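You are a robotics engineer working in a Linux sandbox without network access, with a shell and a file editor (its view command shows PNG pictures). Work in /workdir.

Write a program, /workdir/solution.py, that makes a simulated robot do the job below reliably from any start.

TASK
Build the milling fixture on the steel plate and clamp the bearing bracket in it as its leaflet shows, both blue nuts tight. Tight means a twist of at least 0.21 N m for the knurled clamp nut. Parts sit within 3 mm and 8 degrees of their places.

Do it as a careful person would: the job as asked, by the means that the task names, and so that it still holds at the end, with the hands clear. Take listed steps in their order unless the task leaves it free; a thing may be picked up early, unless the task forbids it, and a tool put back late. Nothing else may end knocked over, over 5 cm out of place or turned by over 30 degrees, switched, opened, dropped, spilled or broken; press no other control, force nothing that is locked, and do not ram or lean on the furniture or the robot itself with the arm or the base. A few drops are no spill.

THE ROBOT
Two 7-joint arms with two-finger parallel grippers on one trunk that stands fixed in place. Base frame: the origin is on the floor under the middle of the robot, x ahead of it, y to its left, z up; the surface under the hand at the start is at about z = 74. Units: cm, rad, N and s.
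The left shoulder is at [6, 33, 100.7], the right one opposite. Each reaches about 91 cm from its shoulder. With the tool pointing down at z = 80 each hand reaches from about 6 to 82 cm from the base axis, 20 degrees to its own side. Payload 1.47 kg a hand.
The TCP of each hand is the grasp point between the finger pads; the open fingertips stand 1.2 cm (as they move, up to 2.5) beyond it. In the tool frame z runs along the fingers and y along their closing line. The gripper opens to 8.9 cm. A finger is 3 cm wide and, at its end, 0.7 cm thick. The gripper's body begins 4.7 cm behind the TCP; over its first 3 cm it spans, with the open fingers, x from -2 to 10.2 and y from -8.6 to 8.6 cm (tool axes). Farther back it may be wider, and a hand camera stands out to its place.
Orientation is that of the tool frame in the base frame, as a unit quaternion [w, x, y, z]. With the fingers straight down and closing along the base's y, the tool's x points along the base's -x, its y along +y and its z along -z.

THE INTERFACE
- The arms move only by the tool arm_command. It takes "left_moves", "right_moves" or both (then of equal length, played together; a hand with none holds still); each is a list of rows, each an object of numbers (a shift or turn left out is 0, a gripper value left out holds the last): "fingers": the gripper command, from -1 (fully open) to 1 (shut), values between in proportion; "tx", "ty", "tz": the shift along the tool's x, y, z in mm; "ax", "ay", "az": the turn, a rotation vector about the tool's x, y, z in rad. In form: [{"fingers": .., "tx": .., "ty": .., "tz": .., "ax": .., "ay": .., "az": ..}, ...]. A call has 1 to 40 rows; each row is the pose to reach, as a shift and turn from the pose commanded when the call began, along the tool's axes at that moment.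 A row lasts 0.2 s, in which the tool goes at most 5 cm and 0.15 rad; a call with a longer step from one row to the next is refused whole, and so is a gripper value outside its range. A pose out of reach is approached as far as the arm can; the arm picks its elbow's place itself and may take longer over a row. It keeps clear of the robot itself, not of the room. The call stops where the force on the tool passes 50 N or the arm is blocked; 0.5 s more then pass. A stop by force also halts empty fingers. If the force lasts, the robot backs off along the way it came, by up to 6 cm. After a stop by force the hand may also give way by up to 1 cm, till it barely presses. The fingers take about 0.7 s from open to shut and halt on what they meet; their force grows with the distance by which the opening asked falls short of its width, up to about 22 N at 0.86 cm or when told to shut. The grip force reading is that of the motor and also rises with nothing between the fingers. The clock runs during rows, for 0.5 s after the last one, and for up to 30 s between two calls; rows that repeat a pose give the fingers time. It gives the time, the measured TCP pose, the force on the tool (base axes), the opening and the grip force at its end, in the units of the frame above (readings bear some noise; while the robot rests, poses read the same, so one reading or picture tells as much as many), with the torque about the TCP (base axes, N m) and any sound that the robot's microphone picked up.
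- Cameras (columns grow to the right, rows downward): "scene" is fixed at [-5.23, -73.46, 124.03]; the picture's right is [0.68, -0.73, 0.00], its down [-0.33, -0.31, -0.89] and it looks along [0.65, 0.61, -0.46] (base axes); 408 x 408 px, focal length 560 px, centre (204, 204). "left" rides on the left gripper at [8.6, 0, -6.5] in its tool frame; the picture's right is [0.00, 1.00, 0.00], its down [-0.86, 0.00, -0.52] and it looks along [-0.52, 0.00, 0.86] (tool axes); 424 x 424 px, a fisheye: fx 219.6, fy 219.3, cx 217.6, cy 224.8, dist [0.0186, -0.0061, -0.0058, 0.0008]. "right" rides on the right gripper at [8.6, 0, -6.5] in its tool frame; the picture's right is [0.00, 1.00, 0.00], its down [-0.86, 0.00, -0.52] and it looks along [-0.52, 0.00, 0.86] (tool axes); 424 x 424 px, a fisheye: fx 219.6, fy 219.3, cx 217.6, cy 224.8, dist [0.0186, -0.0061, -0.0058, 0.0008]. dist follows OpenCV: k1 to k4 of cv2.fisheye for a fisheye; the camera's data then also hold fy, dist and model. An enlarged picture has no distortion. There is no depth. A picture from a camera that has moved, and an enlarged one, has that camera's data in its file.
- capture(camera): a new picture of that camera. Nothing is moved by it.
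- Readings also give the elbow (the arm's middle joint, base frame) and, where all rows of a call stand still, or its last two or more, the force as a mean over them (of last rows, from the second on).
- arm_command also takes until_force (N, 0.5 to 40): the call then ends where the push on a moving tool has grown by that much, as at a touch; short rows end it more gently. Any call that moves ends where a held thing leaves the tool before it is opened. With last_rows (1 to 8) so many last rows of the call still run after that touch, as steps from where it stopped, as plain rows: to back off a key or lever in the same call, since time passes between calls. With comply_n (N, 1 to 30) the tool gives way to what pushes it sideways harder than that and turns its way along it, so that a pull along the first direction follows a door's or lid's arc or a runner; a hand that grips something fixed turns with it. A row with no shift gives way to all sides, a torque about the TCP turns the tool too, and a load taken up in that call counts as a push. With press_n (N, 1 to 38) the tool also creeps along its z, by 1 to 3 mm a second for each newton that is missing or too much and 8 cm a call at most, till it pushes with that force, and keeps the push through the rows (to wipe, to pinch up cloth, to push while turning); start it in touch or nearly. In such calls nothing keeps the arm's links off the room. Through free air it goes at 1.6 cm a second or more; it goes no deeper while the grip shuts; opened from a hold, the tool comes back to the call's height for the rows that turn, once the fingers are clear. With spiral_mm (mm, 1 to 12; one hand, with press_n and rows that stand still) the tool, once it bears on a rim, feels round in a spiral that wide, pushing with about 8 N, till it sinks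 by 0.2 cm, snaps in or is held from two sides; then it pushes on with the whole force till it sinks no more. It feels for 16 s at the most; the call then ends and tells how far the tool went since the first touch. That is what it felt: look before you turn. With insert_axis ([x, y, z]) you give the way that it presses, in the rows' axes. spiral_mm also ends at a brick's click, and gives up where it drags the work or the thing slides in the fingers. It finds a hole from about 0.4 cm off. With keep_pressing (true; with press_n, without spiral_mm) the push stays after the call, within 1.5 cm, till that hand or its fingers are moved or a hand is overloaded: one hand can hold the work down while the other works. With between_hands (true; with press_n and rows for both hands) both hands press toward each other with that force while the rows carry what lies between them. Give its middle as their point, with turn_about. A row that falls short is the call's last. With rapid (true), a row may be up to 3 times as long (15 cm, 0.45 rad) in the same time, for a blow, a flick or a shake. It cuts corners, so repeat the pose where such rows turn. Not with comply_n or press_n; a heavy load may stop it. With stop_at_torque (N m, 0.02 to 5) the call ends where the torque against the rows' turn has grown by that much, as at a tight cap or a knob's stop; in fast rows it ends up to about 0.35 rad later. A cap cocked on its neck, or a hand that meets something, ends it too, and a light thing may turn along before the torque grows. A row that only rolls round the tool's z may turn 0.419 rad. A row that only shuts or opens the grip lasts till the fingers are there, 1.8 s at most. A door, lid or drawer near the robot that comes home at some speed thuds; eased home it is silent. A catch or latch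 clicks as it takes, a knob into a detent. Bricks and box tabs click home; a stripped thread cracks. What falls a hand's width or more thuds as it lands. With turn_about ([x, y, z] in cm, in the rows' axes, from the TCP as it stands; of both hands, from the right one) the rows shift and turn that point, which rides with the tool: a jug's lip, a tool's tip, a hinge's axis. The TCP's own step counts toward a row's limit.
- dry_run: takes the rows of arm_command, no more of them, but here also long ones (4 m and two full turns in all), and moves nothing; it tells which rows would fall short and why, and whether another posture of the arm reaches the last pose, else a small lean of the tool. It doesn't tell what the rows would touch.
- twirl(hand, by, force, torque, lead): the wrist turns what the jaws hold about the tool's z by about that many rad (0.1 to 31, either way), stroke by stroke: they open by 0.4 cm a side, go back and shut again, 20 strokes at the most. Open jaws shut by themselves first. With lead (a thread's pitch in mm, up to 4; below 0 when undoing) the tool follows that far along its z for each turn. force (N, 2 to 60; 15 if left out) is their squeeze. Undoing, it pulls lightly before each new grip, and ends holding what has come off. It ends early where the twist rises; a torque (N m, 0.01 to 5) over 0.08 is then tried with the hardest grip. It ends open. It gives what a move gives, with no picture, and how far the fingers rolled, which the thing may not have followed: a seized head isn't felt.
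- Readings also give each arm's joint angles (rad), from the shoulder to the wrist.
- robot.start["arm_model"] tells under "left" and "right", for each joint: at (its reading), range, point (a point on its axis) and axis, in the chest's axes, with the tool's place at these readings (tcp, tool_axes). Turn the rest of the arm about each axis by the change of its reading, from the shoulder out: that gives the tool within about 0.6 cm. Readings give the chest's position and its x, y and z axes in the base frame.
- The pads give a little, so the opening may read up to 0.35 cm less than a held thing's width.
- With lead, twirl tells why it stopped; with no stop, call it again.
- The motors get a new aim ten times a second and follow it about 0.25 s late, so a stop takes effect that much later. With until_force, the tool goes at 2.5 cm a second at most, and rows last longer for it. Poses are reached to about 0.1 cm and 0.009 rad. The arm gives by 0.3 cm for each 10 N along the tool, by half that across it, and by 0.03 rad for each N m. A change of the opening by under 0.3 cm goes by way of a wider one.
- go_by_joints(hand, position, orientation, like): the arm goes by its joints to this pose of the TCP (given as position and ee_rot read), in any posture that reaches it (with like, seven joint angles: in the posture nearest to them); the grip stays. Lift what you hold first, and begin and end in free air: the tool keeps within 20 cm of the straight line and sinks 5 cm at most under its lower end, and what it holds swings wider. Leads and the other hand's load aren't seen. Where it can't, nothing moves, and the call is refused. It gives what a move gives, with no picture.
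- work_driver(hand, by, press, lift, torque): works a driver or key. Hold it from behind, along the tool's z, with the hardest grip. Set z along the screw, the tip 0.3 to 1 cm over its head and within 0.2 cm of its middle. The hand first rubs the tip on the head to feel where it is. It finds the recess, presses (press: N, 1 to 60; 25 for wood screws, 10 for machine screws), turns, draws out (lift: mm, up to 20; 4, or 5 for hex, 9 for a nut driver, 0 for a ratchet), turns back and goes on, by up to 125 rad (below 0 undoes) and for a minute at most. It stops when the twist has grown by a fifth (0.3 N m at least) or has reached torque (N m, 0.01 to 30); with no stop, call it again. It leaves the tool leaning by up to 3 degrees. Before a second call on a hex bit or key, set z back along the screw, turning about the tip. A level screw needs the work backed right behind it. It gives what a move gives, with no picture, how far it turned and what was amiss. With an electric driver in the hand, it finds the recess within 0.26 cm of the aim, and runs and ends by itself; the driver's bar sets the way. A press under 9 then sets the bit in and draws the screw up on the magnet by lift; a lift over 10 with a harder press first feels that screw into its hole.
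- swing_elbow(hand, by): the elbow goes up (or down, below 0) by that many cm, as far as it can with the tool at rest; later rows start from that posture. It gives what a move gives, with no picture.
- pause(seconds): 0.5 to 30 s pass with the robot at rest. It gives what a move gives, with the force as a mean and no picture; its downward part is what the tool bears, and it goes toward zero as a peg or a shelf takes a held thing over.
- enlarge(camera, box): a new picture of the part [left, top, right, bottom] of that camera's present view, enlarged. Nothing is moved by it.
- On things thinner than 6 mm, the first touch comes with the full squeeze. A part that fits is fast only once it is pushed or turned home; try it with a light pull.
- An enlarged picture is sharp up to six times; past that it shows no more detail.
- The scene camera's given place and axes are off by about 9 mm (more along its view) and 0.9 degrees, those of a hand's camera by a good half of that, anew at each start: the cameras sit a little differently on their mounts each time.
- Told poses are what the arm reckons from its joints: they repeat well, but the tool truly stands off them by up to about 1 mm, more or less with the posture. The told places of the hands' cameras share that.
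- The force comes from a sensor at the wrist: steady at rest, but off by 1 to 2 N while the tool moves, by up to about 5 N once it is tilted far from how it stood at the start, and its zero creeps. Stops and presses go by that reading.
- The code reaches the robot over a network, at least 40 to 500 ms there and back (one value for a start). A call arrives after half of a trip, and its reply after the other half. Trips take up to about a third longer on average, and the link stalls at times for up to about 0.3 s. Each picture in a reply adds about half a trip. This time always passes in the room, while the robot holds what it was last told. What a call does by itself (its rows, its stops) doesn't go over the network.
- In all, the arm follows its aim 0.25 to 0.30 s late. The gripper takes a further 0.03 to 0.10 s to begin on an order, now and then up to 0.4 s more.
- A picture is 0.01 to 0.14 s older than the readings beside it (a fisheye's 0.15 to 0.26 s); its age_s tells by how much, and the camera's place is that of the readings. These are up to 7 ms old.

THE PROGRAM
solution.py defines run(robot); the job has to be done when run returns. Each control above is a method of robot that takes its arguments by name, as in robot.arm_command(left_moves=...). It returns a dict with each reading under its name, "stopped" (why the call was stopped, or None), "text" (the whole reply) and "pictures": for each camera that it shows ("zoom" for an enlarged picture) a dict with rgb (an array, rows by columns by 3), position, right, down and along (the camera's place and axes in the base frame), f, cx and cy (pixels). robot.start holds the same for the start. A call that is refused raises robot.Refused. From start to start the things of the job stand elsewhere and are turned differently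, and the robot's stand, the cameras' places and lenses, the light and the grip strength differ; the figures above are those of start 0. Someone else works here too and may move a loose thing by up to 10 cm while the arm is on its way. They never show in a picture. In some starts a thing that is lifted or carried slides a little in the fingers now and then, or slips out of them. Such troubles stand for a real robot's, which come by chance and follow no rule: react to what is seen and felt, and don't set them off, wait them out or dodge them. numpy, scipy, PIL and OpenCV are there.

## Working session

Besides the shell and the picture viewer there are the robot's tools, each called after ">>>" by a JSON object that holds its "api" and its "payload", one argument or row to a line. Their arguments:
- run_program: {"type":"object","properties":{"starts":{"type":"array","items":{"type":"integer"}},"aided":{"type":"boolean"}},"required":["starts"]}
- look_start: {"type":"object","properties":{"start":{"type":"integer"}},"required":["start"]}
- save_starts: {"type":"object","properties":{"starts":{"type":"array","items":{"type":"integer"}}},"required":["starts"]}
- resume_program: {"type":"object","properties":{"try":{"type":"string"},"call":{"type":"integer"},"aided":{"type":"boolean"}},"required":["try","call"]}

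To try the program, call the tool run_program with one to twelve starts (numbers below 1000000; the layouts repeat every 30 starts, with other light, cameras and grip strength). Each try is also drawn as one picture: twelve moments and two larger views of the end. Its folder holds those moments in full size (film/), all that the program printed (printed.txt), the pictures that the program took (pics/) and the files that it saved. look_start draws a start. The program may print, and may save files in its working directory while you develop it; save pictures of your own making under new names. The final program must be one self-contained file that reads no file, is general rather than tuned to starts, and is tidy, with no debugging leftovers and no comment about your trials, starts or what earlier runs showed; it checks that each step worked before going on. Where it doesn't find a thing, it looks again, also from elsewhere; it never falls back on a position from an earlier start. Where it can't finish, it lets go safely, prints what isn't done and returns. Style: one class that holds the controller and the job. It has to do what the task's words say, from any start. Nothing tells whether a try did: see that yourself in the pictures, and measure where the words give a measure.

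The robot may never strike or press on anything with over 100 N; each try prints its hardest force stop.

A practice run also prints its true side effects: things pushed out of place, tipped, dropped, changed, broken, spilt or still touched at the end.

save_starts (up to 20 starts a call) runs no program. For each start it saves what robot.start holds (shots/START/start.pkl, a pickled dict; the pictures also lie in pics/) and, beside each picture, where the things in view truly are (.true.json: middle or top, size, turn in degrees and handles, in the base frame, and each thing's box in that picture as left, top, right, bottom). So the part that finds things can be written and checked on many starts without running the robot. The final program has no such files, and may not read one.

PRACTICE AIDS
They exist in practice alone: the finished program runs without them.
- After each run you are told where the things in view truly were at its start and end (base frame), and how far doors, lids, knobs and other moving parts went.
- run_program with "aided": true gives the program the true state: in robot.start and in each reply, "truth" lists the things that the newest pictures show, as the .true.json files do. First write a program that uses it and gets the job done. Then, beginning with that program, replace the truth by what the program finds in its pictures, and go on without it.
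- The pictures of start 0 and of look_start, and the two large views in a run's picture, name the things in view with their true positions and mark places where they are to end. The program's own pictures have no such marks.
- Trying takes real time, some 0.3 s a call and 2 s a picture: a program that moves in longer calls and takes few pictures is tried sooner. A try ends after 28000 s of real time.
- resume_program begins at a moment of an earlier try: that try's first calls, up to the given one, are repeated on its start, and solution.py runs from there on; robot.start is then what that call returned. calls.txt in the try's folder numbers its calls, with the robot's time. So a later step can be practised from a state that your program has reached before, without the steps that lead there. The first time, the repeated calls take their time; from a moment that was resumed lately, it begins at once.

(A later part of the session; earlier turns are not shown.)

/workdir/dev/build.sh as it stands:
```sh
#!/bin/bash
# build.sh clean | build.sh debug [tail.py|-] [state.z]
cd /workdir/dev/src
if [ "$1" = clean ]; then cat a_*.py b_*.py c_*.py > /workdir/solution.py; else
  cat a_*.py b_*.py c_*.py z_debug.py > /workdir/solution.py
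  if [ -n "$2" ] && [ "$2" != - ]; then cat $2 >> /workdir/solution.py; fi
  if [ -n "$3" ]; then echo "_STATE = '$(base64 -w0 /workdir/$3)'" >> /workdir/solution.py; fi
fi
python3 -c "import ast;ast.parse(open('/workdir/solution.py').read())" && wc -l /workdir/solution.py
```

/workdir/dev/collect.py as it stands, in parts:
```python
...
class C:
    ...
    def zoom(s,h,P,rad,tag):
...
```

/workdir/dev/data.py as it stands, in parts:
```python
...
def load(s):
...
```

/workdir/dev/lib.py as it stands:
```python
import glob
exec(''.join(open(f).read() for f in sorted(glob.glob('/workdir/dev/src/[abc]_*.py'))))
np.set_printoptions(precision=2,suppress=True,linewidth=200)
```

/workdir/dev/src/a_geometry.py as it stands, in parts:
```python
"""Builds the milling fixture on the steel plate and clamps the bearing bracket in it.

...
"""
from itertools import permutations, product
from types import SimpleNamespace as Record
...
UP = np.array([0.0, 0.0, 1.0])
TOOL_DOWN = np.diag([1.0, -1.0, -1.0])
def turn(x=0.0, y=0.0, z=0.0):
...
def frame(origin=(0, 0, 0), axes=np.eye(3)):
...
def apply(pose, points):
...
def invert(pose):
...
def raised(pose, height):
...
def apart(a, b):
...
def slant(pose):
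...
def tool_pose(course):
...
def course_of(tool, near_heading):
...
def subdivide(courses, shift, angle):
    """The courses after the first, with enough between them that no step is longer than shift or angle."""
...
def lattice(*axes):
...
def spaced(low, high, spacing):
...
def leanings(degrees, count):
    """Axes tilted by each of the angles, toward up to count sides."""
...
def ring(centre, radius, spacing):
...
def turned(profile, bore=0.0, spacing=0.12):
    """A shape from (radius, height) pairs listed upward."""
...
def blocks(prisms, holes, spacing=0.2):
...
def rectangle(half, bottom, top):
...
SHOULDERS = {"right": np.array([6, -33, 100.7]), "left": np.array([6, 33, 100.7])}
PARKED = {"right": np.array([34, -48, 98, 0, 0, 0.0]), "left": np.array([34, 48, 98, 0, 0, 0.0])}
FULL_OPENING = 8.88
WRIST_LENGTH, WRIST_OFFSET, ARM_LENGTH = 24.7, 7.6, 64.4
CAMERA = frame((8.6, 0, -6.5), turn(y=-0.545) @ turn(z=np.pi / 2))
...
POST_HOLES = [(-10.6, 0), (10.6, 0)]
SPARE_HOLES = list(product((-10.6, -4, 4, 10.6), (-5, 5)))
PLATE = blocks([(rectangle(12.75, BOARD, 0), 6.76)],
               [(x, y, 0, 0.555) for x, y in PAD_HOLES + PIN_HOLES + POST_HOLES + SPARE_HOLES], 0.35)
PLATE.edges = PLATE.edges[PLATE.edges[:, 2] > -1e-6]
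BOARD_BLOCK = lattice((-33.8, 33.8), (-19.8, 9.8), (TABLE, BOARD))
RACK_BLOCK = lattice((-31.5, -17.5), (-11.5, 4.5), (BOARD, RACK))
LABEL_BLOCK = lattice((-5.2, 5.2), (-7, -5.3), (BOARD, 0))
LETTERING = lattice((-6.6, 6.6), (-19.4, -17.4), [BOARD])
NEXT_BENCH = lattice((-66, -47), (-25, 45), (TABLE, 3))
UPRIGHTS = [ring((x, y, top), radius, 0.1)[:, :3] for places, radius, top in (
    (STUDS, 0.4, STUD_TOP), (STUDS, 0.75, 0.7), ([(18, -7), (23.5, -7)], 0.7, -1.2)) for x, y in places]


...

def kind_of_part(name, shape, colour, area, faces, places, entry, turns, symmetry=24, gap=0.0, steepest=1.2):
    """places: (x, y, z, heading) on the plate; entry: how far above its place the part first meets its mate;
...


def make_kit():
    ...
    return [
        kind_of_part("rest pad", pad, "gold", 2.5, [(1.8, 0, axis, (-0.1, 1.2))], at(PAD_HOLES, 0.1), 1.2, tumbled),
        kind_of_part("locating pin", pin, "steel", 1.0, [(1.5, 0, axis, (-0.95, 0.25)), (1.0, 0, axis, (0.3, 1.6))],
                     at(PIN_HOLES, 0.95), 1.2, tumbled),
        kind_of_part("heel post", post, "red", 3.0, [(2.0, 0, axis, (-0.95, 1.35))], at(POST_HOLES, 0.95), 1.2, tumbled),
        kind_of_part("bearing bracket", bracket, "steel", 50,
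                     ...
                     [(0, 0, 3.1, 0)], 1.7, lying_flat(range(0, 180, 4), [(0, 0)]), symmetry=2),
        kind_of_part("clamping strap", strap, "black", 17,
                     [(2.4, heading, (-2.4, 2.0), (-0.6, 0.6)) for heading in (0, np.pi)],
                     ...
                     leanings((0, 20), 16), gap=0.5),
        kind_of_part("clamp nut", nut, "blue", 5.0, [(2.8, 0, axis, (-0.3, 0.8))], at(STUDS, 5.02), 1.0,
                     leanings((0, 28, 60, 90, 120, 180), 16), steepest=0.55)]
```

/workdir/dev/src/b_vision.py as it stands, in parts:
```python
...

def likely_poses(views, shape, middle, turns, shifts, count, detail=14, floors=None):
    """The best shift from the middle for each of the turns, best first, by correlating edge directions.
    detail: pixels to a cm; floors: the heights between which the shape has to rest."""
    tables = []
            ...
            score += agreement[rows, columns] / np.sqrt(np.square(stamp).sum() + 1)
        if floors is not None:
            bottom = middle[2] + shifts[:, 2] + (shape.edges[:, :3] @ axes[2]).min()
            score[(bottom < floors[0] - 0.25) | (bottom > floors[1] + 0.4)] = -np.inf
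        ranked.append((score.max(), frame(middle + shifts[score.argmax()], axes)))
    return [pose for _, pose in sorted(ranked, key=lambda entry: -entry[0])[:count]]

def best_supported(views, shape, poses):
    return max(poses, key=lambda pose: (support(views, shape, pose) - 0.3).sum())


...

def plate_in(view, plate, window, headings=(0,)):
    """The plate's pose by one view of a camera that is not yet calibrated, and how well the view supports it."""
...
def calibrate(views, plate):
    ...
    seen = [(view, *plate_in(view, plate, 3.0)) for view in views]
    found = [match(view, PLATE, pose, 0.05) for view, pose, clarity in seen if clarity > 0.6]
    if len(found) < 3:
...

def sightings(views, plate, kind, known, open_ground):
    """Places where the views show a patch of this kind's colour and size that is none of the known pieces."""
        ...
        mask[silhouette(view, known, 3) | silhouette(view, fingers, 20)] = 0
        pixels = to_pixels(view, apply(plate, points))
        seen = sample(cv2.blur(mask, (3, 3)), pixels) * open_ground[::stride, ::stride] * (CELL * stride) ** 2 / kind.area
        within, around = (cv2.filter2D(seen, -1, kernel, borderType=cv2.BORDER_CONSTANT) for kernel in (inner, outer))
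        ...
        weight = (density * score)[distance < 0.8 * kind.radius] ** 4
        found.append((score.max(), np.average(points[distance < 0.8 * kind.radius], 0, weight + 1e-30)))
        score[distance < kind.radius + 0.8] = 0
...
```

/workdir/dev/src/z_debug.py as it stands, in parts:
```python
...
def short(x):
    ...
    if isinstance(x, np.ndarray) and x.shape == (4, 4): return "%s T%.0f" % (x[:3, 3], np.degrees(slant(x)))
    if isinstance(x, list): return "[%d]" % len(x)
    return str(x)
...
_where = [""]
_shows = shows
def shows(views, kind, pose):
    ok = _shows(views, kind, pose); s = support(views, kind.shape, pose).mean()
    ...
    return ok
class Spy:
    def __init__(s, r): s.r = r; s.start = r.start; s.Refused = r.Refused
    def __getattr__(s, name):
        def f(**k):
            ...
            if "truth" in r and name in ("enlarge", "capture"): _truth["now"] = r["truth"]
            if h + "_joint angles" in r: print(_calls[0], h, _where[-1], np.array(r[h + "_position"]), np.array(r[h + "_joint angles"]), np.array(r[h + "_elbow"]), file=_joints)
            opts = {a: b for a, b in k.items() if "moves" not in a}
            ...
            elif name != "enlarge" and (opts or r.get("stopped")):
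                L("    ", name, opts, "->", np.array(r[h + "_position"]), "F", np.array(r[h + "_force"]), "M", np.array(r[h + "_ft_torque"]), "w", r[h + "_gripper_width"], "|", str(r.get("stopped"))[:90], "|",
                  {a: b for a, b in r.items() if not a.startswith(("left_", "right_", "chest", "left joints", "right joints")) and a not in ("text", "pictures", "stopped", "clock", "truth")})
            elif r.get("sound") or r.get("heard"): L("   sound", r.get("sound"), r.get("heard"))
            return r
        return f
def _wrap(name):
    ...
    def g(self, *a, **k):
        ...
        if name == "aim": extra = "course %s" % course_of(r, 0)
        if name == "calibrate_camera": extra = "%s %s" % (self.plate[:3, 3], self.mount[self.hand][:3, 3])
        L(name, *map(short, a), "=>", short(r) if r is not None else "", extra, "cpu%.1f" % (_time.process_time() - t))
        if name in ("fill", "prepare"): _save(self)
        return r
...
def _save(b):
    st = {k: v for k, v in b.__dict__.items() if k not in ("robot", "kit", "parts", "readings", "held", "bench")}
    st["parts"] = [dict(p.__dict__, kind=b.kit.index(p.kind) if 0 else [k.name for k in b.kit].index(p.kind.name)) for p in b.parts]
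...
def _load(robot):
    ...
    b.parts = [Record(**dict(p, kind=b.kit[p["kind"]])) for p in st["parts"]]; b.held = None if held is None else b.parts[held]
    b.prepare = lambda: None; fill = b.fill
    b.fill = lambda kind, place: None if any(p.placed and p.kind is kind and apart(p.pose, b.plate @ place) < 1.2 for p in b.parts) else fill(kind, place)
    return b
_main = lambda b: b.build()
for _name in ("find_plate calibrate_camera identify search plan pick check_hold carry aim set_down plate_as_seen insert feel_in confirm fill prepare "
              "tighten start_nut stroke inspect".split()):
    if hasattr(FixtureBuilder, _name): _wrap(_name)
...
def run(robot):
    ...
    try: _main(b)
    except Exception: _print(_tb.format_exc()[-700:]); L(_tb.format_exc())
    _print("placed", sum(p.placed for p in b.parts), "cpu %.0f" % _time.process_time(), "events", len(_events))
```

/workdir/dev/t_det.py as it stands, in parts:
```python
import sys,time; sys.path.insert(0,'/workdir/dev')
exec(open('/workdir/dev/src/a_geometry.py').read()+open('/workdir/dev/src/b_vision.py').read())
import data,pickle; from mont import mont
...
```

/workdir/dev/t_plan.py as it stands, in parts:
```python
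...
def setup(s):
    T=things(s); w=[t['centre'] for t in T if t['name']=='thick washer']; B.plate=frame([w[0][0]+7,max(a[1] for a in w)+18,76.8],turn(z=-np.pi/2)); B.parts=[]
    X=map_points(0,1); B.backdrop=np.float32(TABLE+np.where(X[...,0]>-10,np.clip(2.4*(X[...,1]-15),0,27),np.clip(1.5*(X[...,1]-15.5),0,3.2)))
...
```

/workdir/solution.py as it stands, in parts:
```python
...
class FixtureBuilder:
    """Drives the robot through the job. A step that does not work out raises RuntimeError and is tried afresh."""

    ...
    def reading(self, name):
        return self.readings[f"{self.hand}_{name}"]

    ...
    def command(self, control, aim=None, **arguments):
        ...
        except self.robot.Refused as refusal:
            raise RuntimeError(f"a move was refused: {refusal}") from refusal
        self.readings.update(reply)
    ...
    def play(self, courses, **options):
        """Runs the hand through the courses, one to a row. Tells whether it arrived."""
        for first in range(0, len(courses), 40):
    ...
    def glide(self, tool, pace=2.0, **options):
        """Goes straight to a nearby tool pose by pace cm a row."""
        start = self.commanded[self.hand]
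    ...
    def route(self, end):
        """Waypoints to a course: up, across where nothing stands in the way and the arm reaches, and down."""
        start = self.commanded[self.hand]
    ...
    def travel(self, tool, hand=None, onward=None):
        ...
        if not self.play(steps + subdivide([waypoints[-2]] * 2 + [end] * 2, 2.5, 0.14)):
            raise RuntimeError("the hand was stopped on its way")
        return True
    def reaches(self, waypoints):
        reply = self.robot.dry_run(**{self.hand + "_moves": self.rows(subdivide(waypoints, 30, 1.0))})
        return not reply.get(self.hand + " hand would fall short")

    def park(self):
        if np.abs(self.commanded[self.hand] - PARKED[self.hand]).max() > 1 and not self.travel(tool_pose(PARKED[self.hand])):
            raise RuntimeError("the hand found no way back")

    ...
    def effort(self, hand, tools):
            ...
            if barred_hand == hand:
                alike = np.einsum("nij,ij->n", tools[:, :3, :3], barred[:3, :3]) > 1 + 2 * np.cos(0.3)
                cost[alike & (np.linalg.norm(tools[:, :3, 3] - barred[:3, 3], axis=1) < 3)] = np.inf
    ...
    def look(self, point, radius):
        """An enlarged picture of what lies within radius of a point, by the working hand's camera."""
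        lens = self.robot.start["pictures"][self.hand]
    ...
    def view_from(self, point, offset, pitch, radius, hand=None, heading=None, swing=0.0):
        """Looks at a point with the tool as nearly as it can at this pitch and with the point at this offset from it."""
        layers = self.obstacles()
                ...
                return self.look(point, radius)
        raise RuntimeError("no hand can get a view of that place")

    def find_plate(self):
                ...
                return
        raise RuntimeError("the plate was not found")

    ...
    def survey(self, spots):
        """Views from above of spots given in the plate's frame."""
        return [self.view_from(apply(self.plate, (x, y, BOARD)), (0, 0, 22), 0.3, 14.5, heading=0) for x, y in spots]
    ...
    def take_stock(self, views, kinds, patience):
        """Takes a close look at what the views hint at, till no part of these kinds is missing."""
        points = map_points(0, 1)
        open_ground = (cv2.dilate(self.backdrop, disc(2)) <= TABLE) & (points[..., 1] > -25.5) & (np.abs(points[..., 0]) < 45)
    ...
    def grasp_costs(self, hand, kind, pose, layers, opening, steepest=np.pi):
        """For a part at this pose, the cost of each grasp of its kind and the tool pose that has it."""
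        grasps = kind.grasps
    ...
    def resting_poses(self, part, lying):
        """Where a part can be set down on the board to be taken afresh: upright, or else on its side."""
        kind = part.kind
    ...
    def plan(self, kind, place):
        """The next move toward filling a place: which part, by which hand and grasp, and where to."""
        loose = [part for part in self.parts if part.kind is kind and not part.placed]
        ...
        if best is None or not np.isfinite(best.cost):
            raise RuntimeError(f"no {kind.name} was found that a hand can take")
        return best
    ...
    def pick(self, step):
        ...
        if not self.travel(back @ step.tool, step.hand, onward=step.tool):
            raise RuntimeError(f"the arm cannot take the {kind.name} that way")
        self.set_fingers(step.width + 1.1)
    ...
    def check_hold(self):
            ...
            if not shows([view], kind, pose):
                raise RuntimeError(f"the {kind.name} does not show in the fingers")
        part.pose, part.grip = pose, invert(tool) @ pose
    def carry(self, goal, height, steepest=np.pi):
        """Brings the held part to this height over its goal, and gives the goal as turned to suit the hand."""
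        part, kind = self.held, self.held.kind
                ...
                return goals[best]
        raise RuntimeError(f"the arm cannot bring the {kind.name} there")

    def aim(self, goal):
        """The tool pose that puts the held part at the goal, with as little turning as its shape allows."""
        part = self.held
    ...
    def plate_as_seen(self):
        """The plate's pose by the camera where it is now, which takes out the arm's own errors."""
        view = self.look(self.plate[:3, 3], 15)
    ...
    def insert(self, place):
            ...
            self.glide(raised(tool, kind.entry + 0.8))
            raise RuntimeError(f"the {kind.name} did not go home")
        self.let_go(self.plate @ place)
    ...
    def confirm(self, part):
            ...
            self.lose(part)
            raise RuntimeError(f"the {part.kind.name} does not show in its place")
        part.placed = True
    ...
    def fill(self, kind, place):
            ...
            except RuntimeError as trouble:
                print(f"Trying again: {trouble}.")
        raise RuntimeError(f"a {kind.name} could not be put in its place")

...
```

```bash
cd /workdir; grep -v "arm_command" runs/011_start42/log.txt | cut -c1-170 | awk 'NR<18 || NR%5==0 || /inc|TRUE|stopp/'
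```

```text
[ 619 c385] TRUE [([62.0, 4.4, 82.6], -141.0, 0)]
[ 619 c385] touch pos [61.92  4.38 84.58] F [ 1.2 -0.3  0. ] Mz -0.021 raw -0.020 w 2.96 g 28.2 stopped in row 9 (left hand): the force on the tool changed  None
[ 621 c386] back pos [61.82  4.31 84.54] F [ 1.  -0.4 -2.7] Mz -0.190 raw -0.190 w 2.99 g 27.5 None None
[ 624 c387] first 1.60 pos [61.92  4.51 84.52] F [-4.9  2.6  3.5] Mz 0.019 raw 0.010 w 2.99 g 28.1 None None
[ 624 c388] TRUE [([62.0, 4.4, 82.6], 130.0, 0)]
[ 626 c389] open pos [61.92  4.5  84.52] F [ 0.  -0.1 -0.3] Mz -0.010 raw -0.010 w 3.88 g 0.0 None None
[ 626 c390] TRUE [([62.0, 4.4, 82.6], 130.0, 0)]
[ 633 c393] shut pos [61.09  4.06 84.5 ] F [-0.9  2.4  0.5] Mz 0.006 raw 0.030 w 2.99 g 27.8 None None
[ 636 c394] turned 1.60 total 3.2 pos [61.66  5.24 84.51] F [-2.2  2.2  0.4] Mz 0.004 raw -0.010 w 2.99 g 27.7 None None
[ 637 c395] open pos [61.76  5.2  84.49] F [ 0.1 -0.2 -0.2] Mz -0.020 raw -0.020 w 3.88 g 0.0 None None
[ 637 c396] TRUE [([62.0, 4.4, 82.6], 37.0, 0)]
[ 641 c398] shut pos [61.1   4.07 84.48] F [-1.2  2.2  0.7] Mz -0.002 raw 0.020 w 2.96 g 27.7 None None
[ 645 c399] turned 2.00 total 5.2 pos [62.03  5.26 84.51] F [-2.5  3.1 -0.4] Mz 0.005 raw -0.020 w 2.96 g 28.0 None None
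[ 651 c402] shut pos [61.08  4.06 84.43] F [-1.1  2.2  0.4] Mz -0.003 raw 0.020 w 2.92 g 27.5 None None
[ 654 c403] turned 2.00 total 7.2 pos [62.04  5.24 84.44] F [-2.3  2.4 -0.2] Mz 0.013 raw -0.010 w 2.81 g 27.7 None None
[ 660 c406] shut pos [61.07  4.02 84.42] F [-0.6  2.5  0.2] Mz -0.005 raw 0.020 w 2.99 g 28.3 None None
[ 664 c407] turned 2.00 total 9.2 pos [62.02  5.27 84.39] F [-2.9  2.6  0.1] Mz 0.029 raw 0.000 w 2.96 g 28.0 None None
[ 680 c414] shut pos [61.13  4.05 84.39] F [-1.   2.5  0.5] Mz 0.006 raw 0.030 w 2.96 g 27.7 None None
[ 695 c421] TRUE [([62.0, 4.4, 82.3], 85.0, 0)]
[ 722 c431] shut pos [61.22  4.09 84.07] F [-1.2  1.9  1. ] Mz 0.023 raw 0.040 w 2.96 g 27.3 None None
[ 747 c440] turned 2.00 total 25.2 pos [62.04  5.08 84.12] F [-0.3  1.3  1.2] Mz 0.013 raw 0.010 w 2.96 g 28.2 None None
[ 758 c446] TRUE [([62.0, 4.3, 82.1], 130.0, 0)]
[ 764 c448] shut pos [61.25  4.09 83.92] F [-0.4  1.9  0.5] Mz 0.005 raw 0.020 w 2.96 g 27.6 None None
[ 789 c457] turned 2.00 total 33.2 pos [62.06  5.03 83.86] F [0.4 0.9 1.8] Mz -0.032 raw -0.030 w 2.99 g 27.5 None None
[ 819 c468] shut pos [61.37  4.12 83.78] F [1.3 2.4 1.3] Mz -0.063 raw -0.050 w 2.87 g 27.5 None None
[ 822 c469] turned 1.67 total 38.9 pos [61.82  4.99 83.76] F [ 0.9  1.9 -0.3] Mz -0.170 raw -0.160 w 2.75 g 28.0 stopped in row 14 (left hand): the torque grew by the amo
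[ 822 c470] TRUE [([62.0, 4.3, 81.9], -166.0, 0)]
[ 829 c474] inc pos [61.21  4.13 83.8 ] F [-0.6  0.2  0. ] Mz 0.187 raw 0.190 w 2.81 g 28.7 None None
[ 830 c475] inc pos [61.2   4.2  83.76] F [-2.4  1.2  0.4] Mz 0.278 raw 0.290 w 2.75 g 27.9 None None
[ 831 c476] inc pos [61.2   4.28 83.79] F [-2.6  1.1  0.6] Mz 0.331 raw 0.340 w 2.75 g 28.2 None None
[ 832 c477] inc pos [61.24  4.37 83.8 ] F [-0.4 -0.2  0. ] Mz 0.372 raw 0.370 w 2.81 g 27.9 None None
[ 833 c478] inc pos [61.26  4.42 83.77] F [ 0.9 -0.8  0. ] Mz 0.445 raw 0.440 w 2.81 g 28.3 None None
[ 834 c479] inc pos [61.31  4.48 83.78] F [-0.4 -0.7 -0.1] Mz 0.406 raw 0.400 w 2.87 g 27.7 None None
[ 834 c480] TRUE [([62.0, 4.3, 81.9], 175.0, 0)]
[ 836 c481] inc pos [61.35  4.55 83.79] F [ 0.7 -1.8  0. ] Mz 0.350 raw 0.340 w 2.96 g 28.3 None None
[ 837 c482] inc pos [61.38  4.6  83.78] F [ 1.4 -1.4 -0.1] Mz 0.214 raw 0.210 w 2.99 g 27.9 None None
[ 838 c483] inc pos [61.42  4.65 83.73] F [ 1.8 -2.  -0.1] Mz 0.165 raw 0.160 w 2.99 g 28.0 None None
[ 839 c484] inc pos [61.49  4.69 83.71] F [ 3.2 -2.7 -0.1] Mz 0.081 raw 0.080 w 2.96 g 28.0 None None
[ 840 c485] inc pos [61.52  4.74 83.7 ] F [ 3.2 -2.2 -0.1] Mz 0.006 raw 0.010 w 2.92 g 27.4 None None
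[ 841 c486] inc pos [61.48  4.87 83.68] F [-1.1  1.6 -0.1] Mz -0.072 raw -0.070 w 2.84 g 27.7 None None
[ 841 c487] TRUE [([62.0, 4.3, 81.9], 174.0, 0)]
[ 842 c488] inc pos [61.54  4.92 83.72] F [-2.8  1.5 -0.1] Mz 0.381 raw 0.370 w 2.81 g 28.4 None None
[ 844 c489] inc pos [61.65  4.9  83.73] F [-0.5 -0.1 -2.1] Mz 0.313 raw 0.310 w 2.87 g 27.9 None None
[ 845 c490] inc pos [61.7   4.92 83.77] F [-1.5  0.  -2.7] Mz 0.360 raw 0.350 w 2.92 g 27.6 None None
[ 847 c491] inc pos [61.79  4.94 83.83] F [ 1.6 -0.8 -3.5] Mz 0.101 raw 0.110 w 2.96 g 28.2 None None
[ 848 c492] inc pos [61.85  4.89 83.82] F [ 1.4 -2.4 -1.5] Mz 0.225 raw 0.230 w 2.99 g 27.8 None None
[ 849 c493] inc pos [61.92  4.83 83.82] F [ 1.2 -2.8 -1.5] Mz 0.186 raw 0.190 w 2.96 g 27.6 None None
[ 849 c494] TRUE [([62.0, 4.3, 81.9], 171.0, 0)]
[ 851 c495] open pos [61.89  5.03 83.87] F [-0.3  0.1 -0.1] Mz 0.002 raw 0.000 w 3.84 g 0.0 None None
[ 851 c496] TRUE [([62.0, 4.3, 81.9], 171.0, 0)]
```

```bash
cd /workdir
python3 dev/mont.py /tmp/m.png 2 1 runs/008_start60/o013* runs/008_start32/o065* runs/009_start47/o013* runs/009_start47/o014*; ls runs/008_start60/pics | tail -4; cat runs/008_start60/pics/$(ls runs/008_start60/pics | grep json | tail -1) | head -c 600; grep -h "identify post\|post.*shows\|shows.*post" runs/009_start47/log.txt | cut -c1-140
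```

```text
178_zoom.json
178_zoom.png
182_zoom.json
182_zoom.png
{"position": [82.38, 15.57, 93.72], "right": [-0.291, -0.9567, -0.0016], "down": [-0.8185, 0.2481, 0.5181], "along": [-0.4952, 0.1522, -0.8554], "f": 849.7, "cx": -55.8, "cy": 443.8, "age_s": 0.188}[ 112 c85]    shows#2 identify post [49.87 32.14 75.21] T95 0.58 True err [0.07 0.04 0.11] trueT96
[ 112 c85] identify post [49.65 32.03 76.2 ] =>   cpu0.9
[ 118 c91]    shows#3 identify post [58.9  29.61 77.09] T0 0.81 True err [0.1  0.01 0.09] trueT0
[ 118 c91] identify post [59.05 29.47 76.2 ] =>   cpu1.3
[ 385 c277]    shows#32 pick post [59.06 29.63 77.33] T0 0.64 True err [0.26 0.03 0.33] trueT0
[ 396 c284]    shows#33 check_hold post [62.2   7.75 79.6 ] T0 0.47 True err [ 0.2  -0.25  0.3 ] trueT0
[ 404 c290]    shows#34 confirm post [62.07  7.58 77.77] T0 0.62 True err [ 0.07 -0.02 -0.03] trueT0
[ 411 c294]    shows#35 pick post [49.78 32.04 75.54] T95 0.58 True err [-0.02 -0.06  0.44] trueT96
[ 423 c301]    shows#36 check_hold post [49.16 -2.91 78.58] T0 0.55 True err [-0.04 -0.31  0.08] trueT1
[ 456 c322]    shows#37 identify post [49.11 -2.32 77.02] T0 0.80 True err [0.01 0.18 0.02] trueT0
[ 456 c322] identify post [49.25 -2.45 76.2 ] =>   cpu1.2
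[ 462 c326]    shows#38 pick post [49.06 -2.31 76.96] T0 0.79 True err [-0.04  0.19 -0.04] trueT0
[ 473 c333]    shows#39 check_hold post [ 61.94 -13.46  79.7 ] T1 0.52 True err [-0.06  0.14 -0.  ] trueT2
[ 481 c339]    shows#40 confirm post [ 62.02 -13.41  77.76] T0 0.67 True err [ 0.02  0.19 -0.04] trueT0
```

View /tmp/m.png

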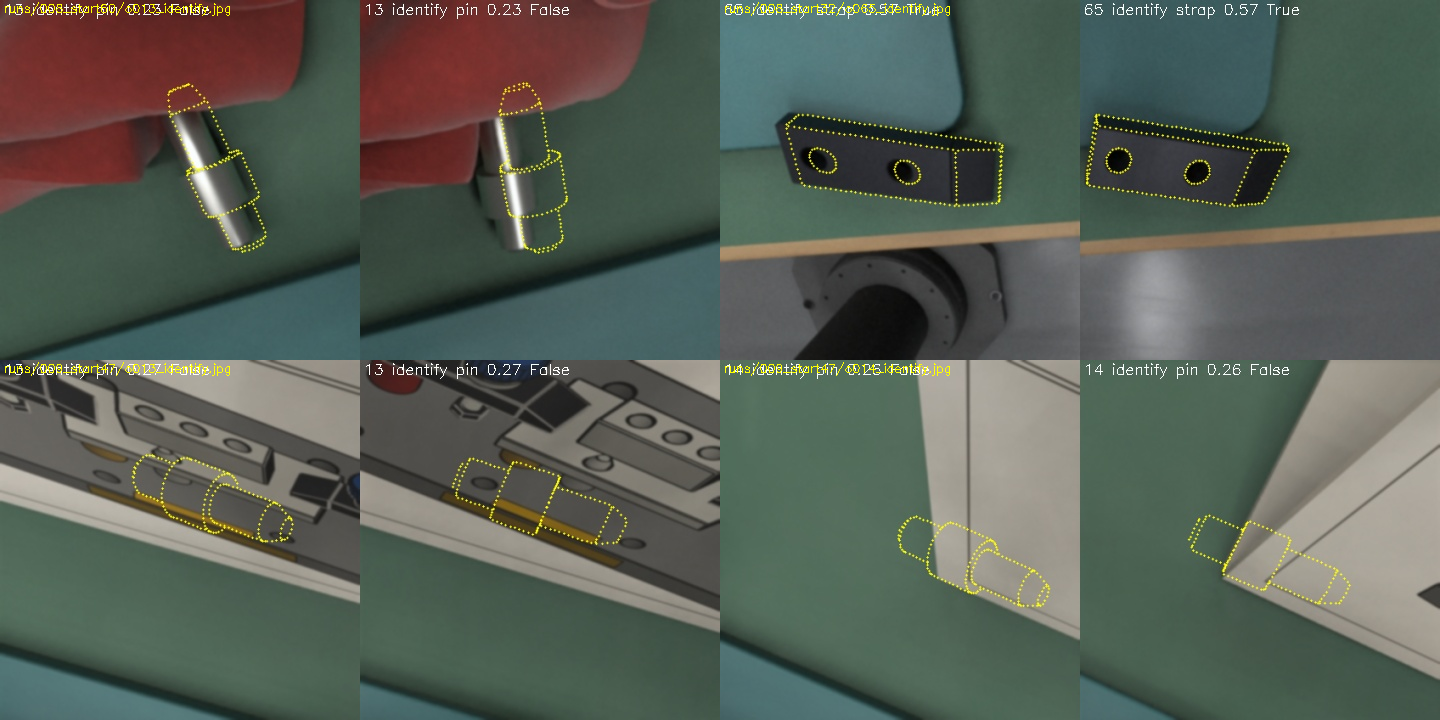

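```bash
cd /workdir; cat > dev/t_rack.py <<'E'
from lib import *
import json,pickle,zlib,sys
out=[]
for run in ('009_start44','009_start47'):
    st=pickle.loads(zlib.decompress(open(sorted(glob.glob(f'/workdir/runs/{run}/state_*.z'))[0],'rb').read()))
    best=None
    for j in sorted(glob.glob(f'/workdir/runs/{run}/pics/*zoom.json')):
        p=json.load(open(j)); c=apply(invert(st['plate']),p['position'])
        if c[2]>24 and c[0]<-10 and c[1]>5 and p['f']<480:
            p['rgb']=cv2.imread(j[:-4]+'png')[...,::-1]
            v=make_view(p,np.eye(4),8,st['mount']['left'],np.ones(3))
            g=np.mgrid[8:-14:-0.04,-35:-14:0.04]; pts=np.dstack([g[1],g[0],np.full(g[0].shape,RACK)])
            im=np.uint8(np.clip(sample(v.rgb,to_pixels(v,apply(st['plate'],pts))),0,255))[...,::-1].copy()
            gray=im[...,1]; m=np.uint8(gray<0.5*np.percentile(gray,80))
            n,lab,stt,cen=cv2.connectedComponentsWithStats(m)
            print(run,c,[(round(-35+x*.04,1),round(8-y*.04,1)) for (x,y),s in zip(cen.tolist(),stt) if 200<s[4]<900])
            best=im
    out.append(best)
cv2.imwrite('/tmp/m.png',np.hstack(out))
E
cd dev; python3 t_rack.py
```

```text
009_start44 [-15.88   5.69  27.76] [(-29.4, 2.5), (-24.5, 2.5), (-31.7, -2.3), (-29.5, -3.5), (-24.4, -3.5)]
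009_start44 [-31.96   5.8   27.8 ] [(-29.2, 2.4), (-24.2, 2.4), (-29.4, -3.5), (-24.4, -3.6)]
009_start47 [-15.82   5.84  27.83] [(-29.4, 2.4), (-24.5, 2.4), (-29.4, -3.6), (-24.4, -3.6)]
009_start47 [-31.93   5.82  27.76] [(-24.3, 2.3), (-29.4, -3.7), (-24.3, -3.7)]
009_start47 [-24.93  10.86  27.76] [(-24.4, 2.3), (-29.5, 2.3)]
```

View /tmp/m.png

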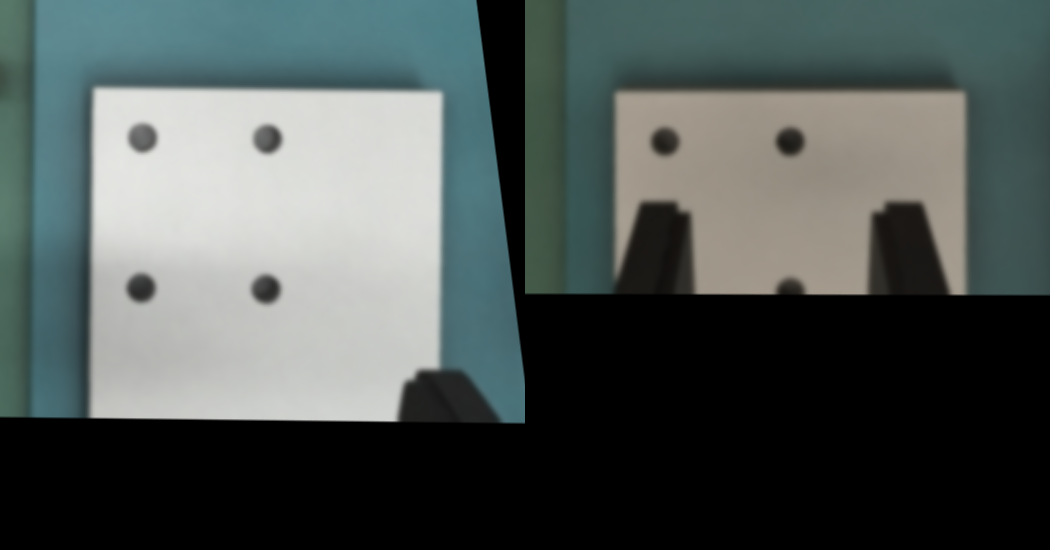

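```bash
cd /workdir; python3 dev/mont.py /tmp/m.png 3 1 shots/21/pics/*scene.png shots/21/pics/*left.png shots/21/pics/*right.png shots/27/pics/*left.png shots/9/pics/*right.png shots/29/pics/*right.png 2>&1 | tail -1; ls shots/21 shots/21/pics
```

```text
shots/21:
pics
start.pkl

shots/21/pics:
000_left.json
000_left.png
000_left.true.json
000_right.json
000_right.png
000_right.true.json
000_scene.json
000_scene.png
000_scene.true.json
```

View /tmp/m.png

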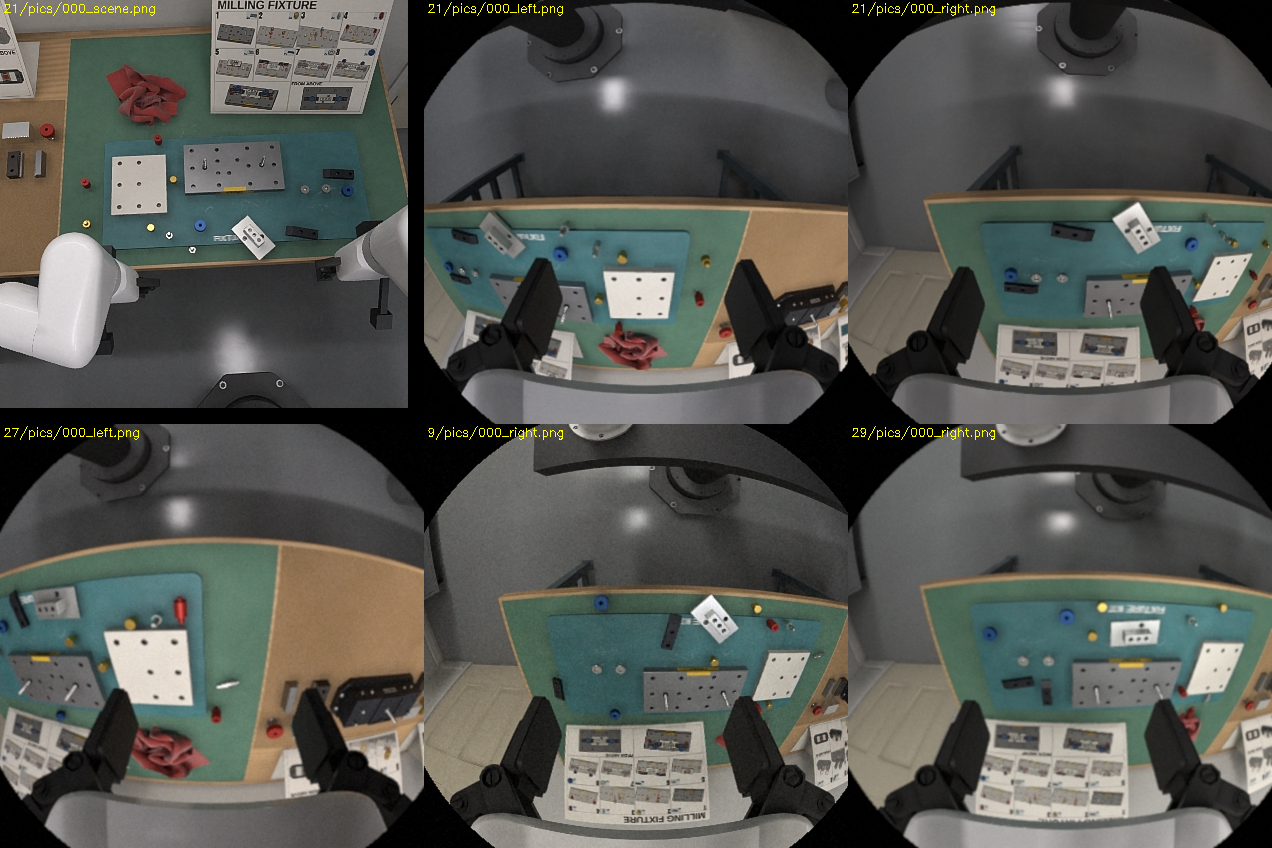

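```bash
cd /workdir; cp -r dev/src dev/src_v1; python3 - <<'E'
def sub(s, a, b):
    assert s.count(a) == 1, (s.count(a), a)
    return s.replace(a, b)
p='dev/src/a_geometry.py'; s=open(p).read()
s=sub(s,"from itertools import permutations, product","from itertools import product")
s=sub(s,'''PARKED = {"right": np.array([34, -48, 98, 0, 0, 0.0]), "left": np.array([34, 48, 98, 0, 0, 0.0])}
FULL_OPENING = 8.88
''','''PARKED = {"right": np.array([45, -56, 100, -0.53, 0, 0]), "left": np.array([45, 56, 100, 0.53, 0, 0])}
ELBOW_UP = [-0.53, 0.1, 0, 1.9, 0, 1.3, 0]
FULL_OPENING, FINGER_PLAY = 8.88, 1.05
''')
s=sub(s,'''LABEL_BLOCK =''','''RACK_HOLES = list(product((-29.4, -24.4, -19.4), (2.4, -3.6, -9.6)))
LABEL_BLOCK =''')
s=sub(s,'''UPRIGHTS = [ring((x, y, top), radius, 0.1)[:, :3] for places, radius, top in (
    (STUDS, 0.4, STUD_TOP), (STUDS, 0.75, 0.7), ([(18, -7), (23.5, -7)], 0.7, -1.2)) for x, y in places]
''','''UPRIGHTS = [np.vstack([ring((x, y, z), radius, 0.1)[:, :3] for z in heights]) for places, radius, heights in (
    (STUDS, 0.4, (0, STUD_TOP)), (STUDS, 0.75, (0, 0.7)), (WASHER_PEGS, 0.7, (BOARD, -1.2))) for x, y in places]
HOLES = [ring((x, y, z), 0.7, 0.2)[:, :3] for places, z in ((PLATE_HOLES, 0), (RACK_HOLES, RACK)) for x, y in places]
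''')
s=sub(s,'''SPARE_HOLES = list(product((-10.6, -4, 4, 10.6), (-5, 5)))
PLATE = blocks([(rectangle(12.75, BOARD, 0), 6.76)],
               [(x, y, 0, 0.555) for x, y in PAD_HOLES + PIN_HOLES + POST_HOLES + SPARE_HOLES], 0.35)
''','''PLATE_HOLES = PAD_HOLES + PIN_HOLES + POST_HOLES + list(product((-10.6, -4, 4, 10.6), (-5, 5)))
WASHER_PEGS = [(18, -7), (23.5, -7)]
PLATE = blocks([(rectangle(12.75, BOARD, 0), 6.76)], [(x, y, 0, 0.555) for x, y in PLATE_HOLES], 0.35)
''')
a=s.index("def kind_of_part")
s=s[:a]+'''def spins(count):
    return np.array([frame(axes=turn(z=2 * np.pi * i / count)) for i in range(count)])


def kind_of_part(name, shape, colour, area, faces, places, entry, turns, alike=None, gap=0.0, stroke=0.0):
    """area: what it covers from above; places: (x, y, z, heading) on the plate; entry: how far above its place it
    first meets its mate; turns: the attitudes in which it may be found; alike: the turns of it that serve as well,
    unless it is round; gap: how far above its place it is let go; stroke: how far the hand has to turn it there."""
    points = np.vstack(shape.pieces)
    return Record(name=name, shape=shape, colour=colour, area=area, grasps=list_grasps(shape, faces), entry=entry,
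                  places=[frame(place[:3], turn(z=place[3])) for place in places], turns=turns, gap=gap, stroke=stroke,
                  round=alike is None, alike=spins(24) if alike is None else np.array(alike), points=points,
                  skin=shape.edges[::len(shape.edges) // 90, :3], radius=np.linalg.norm(points, axis=1).max())


def make_kit():
    """The kinds of part, in the order of the leaflet."""
    def peg(length, profile):
        return turned([(r, z - length / 2) for r, z in [(0.35, 0), (0.5, 0.15), (0.5, 1.2)] + profile])

    def at(holes, height):
        return [(x, y, height, 0) for x, y in holes]

    def rolled(headings, rolls):
        leans = [turn(x=roll) for roll in (0, 0.35, -0.35, np.pi, *rolls)] + [turn(y=0.3), turn(y=-0.3)]
        return [turn(z=heading) @ lean for heading in np.radians(headings) for lean in leans]

    tumbled = leanings((0, 75, 90, 105, 180), 24)
    pad = peg(2.6, [(0.9, 1.2), (0.9, 2.5), (0.8, 2.6)])
    pin = peg(4.3, [(0.75, 1.2), (0.75, 2.4), (0.49, 2.4), (0.49, 3.82), (0.28, 4.3)])
    post = peg(4.3, [(1.0, 1.2), (1.0, 3.52), (0.4, 3.52), (0.4, 3.98), (0.27, 4.3)])
    bracket = blocks([(rectangle(5.2, -1.7, -0.78), 2.8), (rectangle(2.79, -0.78, 1.7), 0.96)],
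                     [(x, y, -0.78, 0.56) for x, y in PIN_HOLES] + [(x, 0, 1.7, 0.48) for x in (-1.6, 0, 1.6)])
    strap = blocks([([(-3.95, -0.6), (3.95, -0.6), (3.95, -0.1), (2.28, 0.6), (-3.95, 0.6)], 1.2)],
                   lattice((-2.88, 0.35), [0], (-0.6, 0.6), [0.49]))
    washer = turned([(1.08, -0.3), (1.08, 0.3)], 0.49, 0.08)
    nut = turned([(1.0, -0.9), (1.0, -0.41), (1.44, -0.28), (1.44, 0.76), (1.36, 0.9)], 0.41)
    axis, quarter = (0, 0), np.pi / 2
    return [
        kind_of_part("rest pad", pad, "gold", 2.5, [(1.8, 0, axis, (-0.1, 1.2))], at(PAD_HOLES, 0.1), 1.2, tumbled),
        kind_of_part("locating pin", pin, "steel", 1.0,
                     [(1.5, 0, axis, (-0.95, 0.25)), (1.0, 0, axis, (0.3, 1.6)), (1.0, 0, axis, (-2.0, -1.0))],
                     at(PIN_HOLES, 0.95), 1.2, tumbled),
        kind_of_part("heel post", post, "red", 3.0, [(2.0, 0, axis, (-0.95, 1.35))], at(POST_HOLES, 0.95), 1.2, tumbled),
        kind_of_part("bearing bracket", bracket, "steel", 50,
                     [(1.92, 0, (-2.7, 2.7), (-0.3, 1.7)), (5.58, quarter, (-0.9, 0.9), (-0.3, 1.7))],
                     [(0, 0, 3.1, 0)], 1.7, rolled(range(0, 180, 6), (2.2, -2.2)), alike=spins(2)),
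        kind_of_part("clamping strap", strap, "black", 17,
                     [(width, heading + back, xs, (-0.6, 0.6)) for back in (0, np.pi)
                      for width, heading, xs in ((2.4, 0, (-2.0, 2.0)), (7.9, quarter, (-1.2, 1.2)))],
                     [(-7.75, 0, 2.92, 0), (7.75, 0, 2.92, np.pi)], 2.8, rolled(range(0, 360, 8), (quarter, -quarter)),
                     alike=[frame(axes=turn(x=roll)) for roll in (0, 0.06, -0.06, 0.12, -0.12)]),
        kind_of_part("thick washer", washer, "steel", 3.0, [(2.15, 0, axis, (-0.3, 0.3))], at(STUDS, 3.82), 1.6,
                     leanings((0, 20), 16), gap=0.5),
        kind_of_part("clamp nut", nut, "blue", 5.0, [(2.9, 0, axis, (-0.3, 0.8))], at(STUDS, 5.02), 1.0,
                     leanings((0, 28, 60, 90, 120, 180), 16), stroke=1.55)]

'''
open(p,'w').write(s)

p='dev/src/b_vision.py'; s=open(p).read()
s=sub(s,"count, detail=14, floors=None):","count, detail, weigh=None):")
s=sub(s,"detail: pixels to a cm; floors: the heights between which the shape has to rest.","detail: pixels to a cm; weigh: gives for a turn how plausible each of the shifts is.")
s=sub(s,'''        if floors is not None:
            bottom = middle[2] + shifts[:, 2] + (shape.edges[:, :3] @ axes[2]).min()
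            score[(bottom < floors[0] - 0.25) | (bottom > floors[1] + 0.4)] = -np.inf
''','''        score *= weigh(axes) if weigh else 1
''')
s=sub(s,'''def best_supported(views, shape, poses):
    return max(poses, key=lambda pose: (support(views, shape, pose) - 0.3).sum())
''','''def merit(views, shape, pose):
    return (support(views, shape, pose) - 0.2).sum()


def best_supported(views, shape, poses):
    return max(poses, key=lambda pose: merit(views, shape, pose))
''')
a=s.index("def shows"); b=s.index("def plate_in")
s=s[:a]+'''def clarity(views, kind, pose):
    """From 0 to 1, how well the views show the edges of a part of this kind here; 0 where the colour is wrong."""
    pieces = [apply(pose, piece) for piece in kind.shape.pieces]
    colours = {"gold": ("gold", "glare"), "steel": ("grey",), "black": ("grey",)}.get(kind.colour, (kind.colour,))
    coloured = [np.any([colour_mask(view, colour) for colour in colours], 0)[silhouette(view, pieces)] for view in views]
    return support(views, kind.shape, pose).mean() * (np.concatenate(coloured + [[0]]).mean() > 0.12)


'''+s[b:]
s=sub(s,'''    found = [match(view, PLATE, pose, 0.05) for view, pose, clarity in seen if clarity > 0.6]''','''    found = [match(view, PLATE, pose, 0.05) for view, pose, shown in seen if shown > 0.6]''')
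a=s.index("def sightings"); b=s.index("        pixels = to_pixels(view, apply(plate, points))\n        seen = sample(cv2.blur")
s=s[:a]+'''def telltale(view, plate, kind, known, thorough):
    """For each pixel, how much it looks like a part of this kind that is none of the known pieces.
    Steel on the plate or the rack shows only by its contrast, which a thorough search heeds."""
    def covered(pieces, grow=3):
        return silhouette(view, [apply(plate, piece) for piece in pieces], grow)

    mask = np.float32(colour_mask(view, kind.colour))
    pale = [PLATE.pieces[0], RACK_BLOCK]
    if kind.colour == "gold":
        mask += 0.45 * colour_mask(view, "glare") * ~covered(pale)
    if kind.colour == "steel":
        grey = view.rgb[..., 1] + 4
        stark = np.abs(np.log(grey / cv2.medianBlur(np.uint8(grey.clip(0, 255)), 45))) > 0.3
        tops = cv2.erode(np.uint8(covered([block[block[:, 2] > BOARD] for block in pale], 0)), disc(4))
        mask = np.where(covered(pale), np.float32(0.8 * thorough) * stark * tops * ~covered(HOLES + UPRIGHTS), mask)
        mask[covered([LETTERING], 0)] *= 0.3
    fingers = [apply(view.tool, lattice(*box)) for box in finger_boxes(view.width)]
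    return mask * ~(silhouette(view, known, 3) | silhouette(view, fingers, 20) | covered([LABEL_BLOCK]))


def sightings(views, plate, kind, known, open_ground, thorough):
    """Places in the plate's frame, likeliest first, where the views show a patch of this kind's colour and size."""
    stride = 2
    points = map_points(-0.6, stride)
    inner, outer = (disc((kind.radius + extra) / CELL / stride).astype(np.float32) for extra in (0, 1.2))
    score, density = np.zeros((2, *points.shape[:2]), np.float32)
    for view in views:
        mask = telltale(view, plate, kind, known, thorough)
'''+s[b:]
s=sub(s,"found.append((score.max(), np.average(points[distance < 0.8 * kind.radius], 0, weight + 1e-30)))","found.append(np.average(points[distance < 0.8 * kind.radius], 0, weight + 1e-30))")
open(p,'w').write(s)
E
cat > dev/src/c_robot.py <<'E'
# ---------------------------------------------------------------- the controller and the job

ROW_KEYS = ("tx", "ty", "tz", "ax", "ay", "az")
SEARCH_ORDER = ("clamp nut", "heel post", "rest pad", "clamping strap", "bearing bracket", "thick washer", "locating pin")
SURVEY = [(x, y) for i, x in enumerate((32, 16, 0, -16, -32)) for y in (-16, 6)[::(-1) ** i]]
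SIDE_VIEWS = [(3, -5.5, 11), (3, 5.5, 11)]
FOUND, STILL_THERE = 0.37, 0.3
TIGHT, TIGHTEN_TO = 0.21, 0.3
THREAD_PITCH, THREAD_LENGTH = 0.125, 0.78


class FixtureBuilder:
    """Drives the robot through the job. A step that does not work out raises RuntimeError and is tried afresh."""

    def __init__(self, robot):
        self.robot = robot
        self.readings = dict(robot.start)
        self.kit = make_kit()
        self.hand = "right"
        self.commanded = {hand: course_of(self.tool(hand), 0) for hand in SHOULDERS}
        self.mount = {hand: np.eye(4) for hand in SHOULDERS}
        self.white = {hand: np.ones(3) for hand in SHOULDERS}
        self.plate = frame((66, -4, PLATE_TOP), turn(z=-np.pi / 2))
        self.bench = with_pieces(np.full(MAP_SHAPE, TABLE, np.float32), [BOARD_BLOCK, RACK_BLOCK, PLATE.pieces[0]])
        self.floor = cv2.erode(self.bench, disc(2))
        self.backdrop = np.float32(TABLE + np.clip(2.4 * (map_points(0, 1)[..., 1] - 11.5), 0, 27))
        self.parts = []
        self.held = None
        self.last_seen = {}
        self.barred = []

    # ------------------------------------------------------------ moving

    def tool(self, hand=None):
        w, x, y, z = self.readings[(hand or self.hand) + "_ee_rot"]
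        return frame(self.readings[(hand or self.hand) + "_position"], Rotation.from_quat([x, y, z, w]).as_matrix())

    def reading(self, name):
        return self.readings[f"{self.hand}_{name}"]

    def rows(self, courses):
        start = invert(tool_pose(self.commanded[self.hand]))
        steps = [start @ tool_pose(course) for course in courses]
        return [dict(zip(ROW_KEYS, np.r_[10 * step[:3, 3], Rotation.from_matrix(step[:3, :3]).as_rotvec()].tolist()))
                for step in steps]

    def command(self, control, aim, **arguments):
        """Calls a control, keeps track of the course that the hand was last told, and tells whether it got to its aim."""
        try:
            self.readings.update(control(**arguments))
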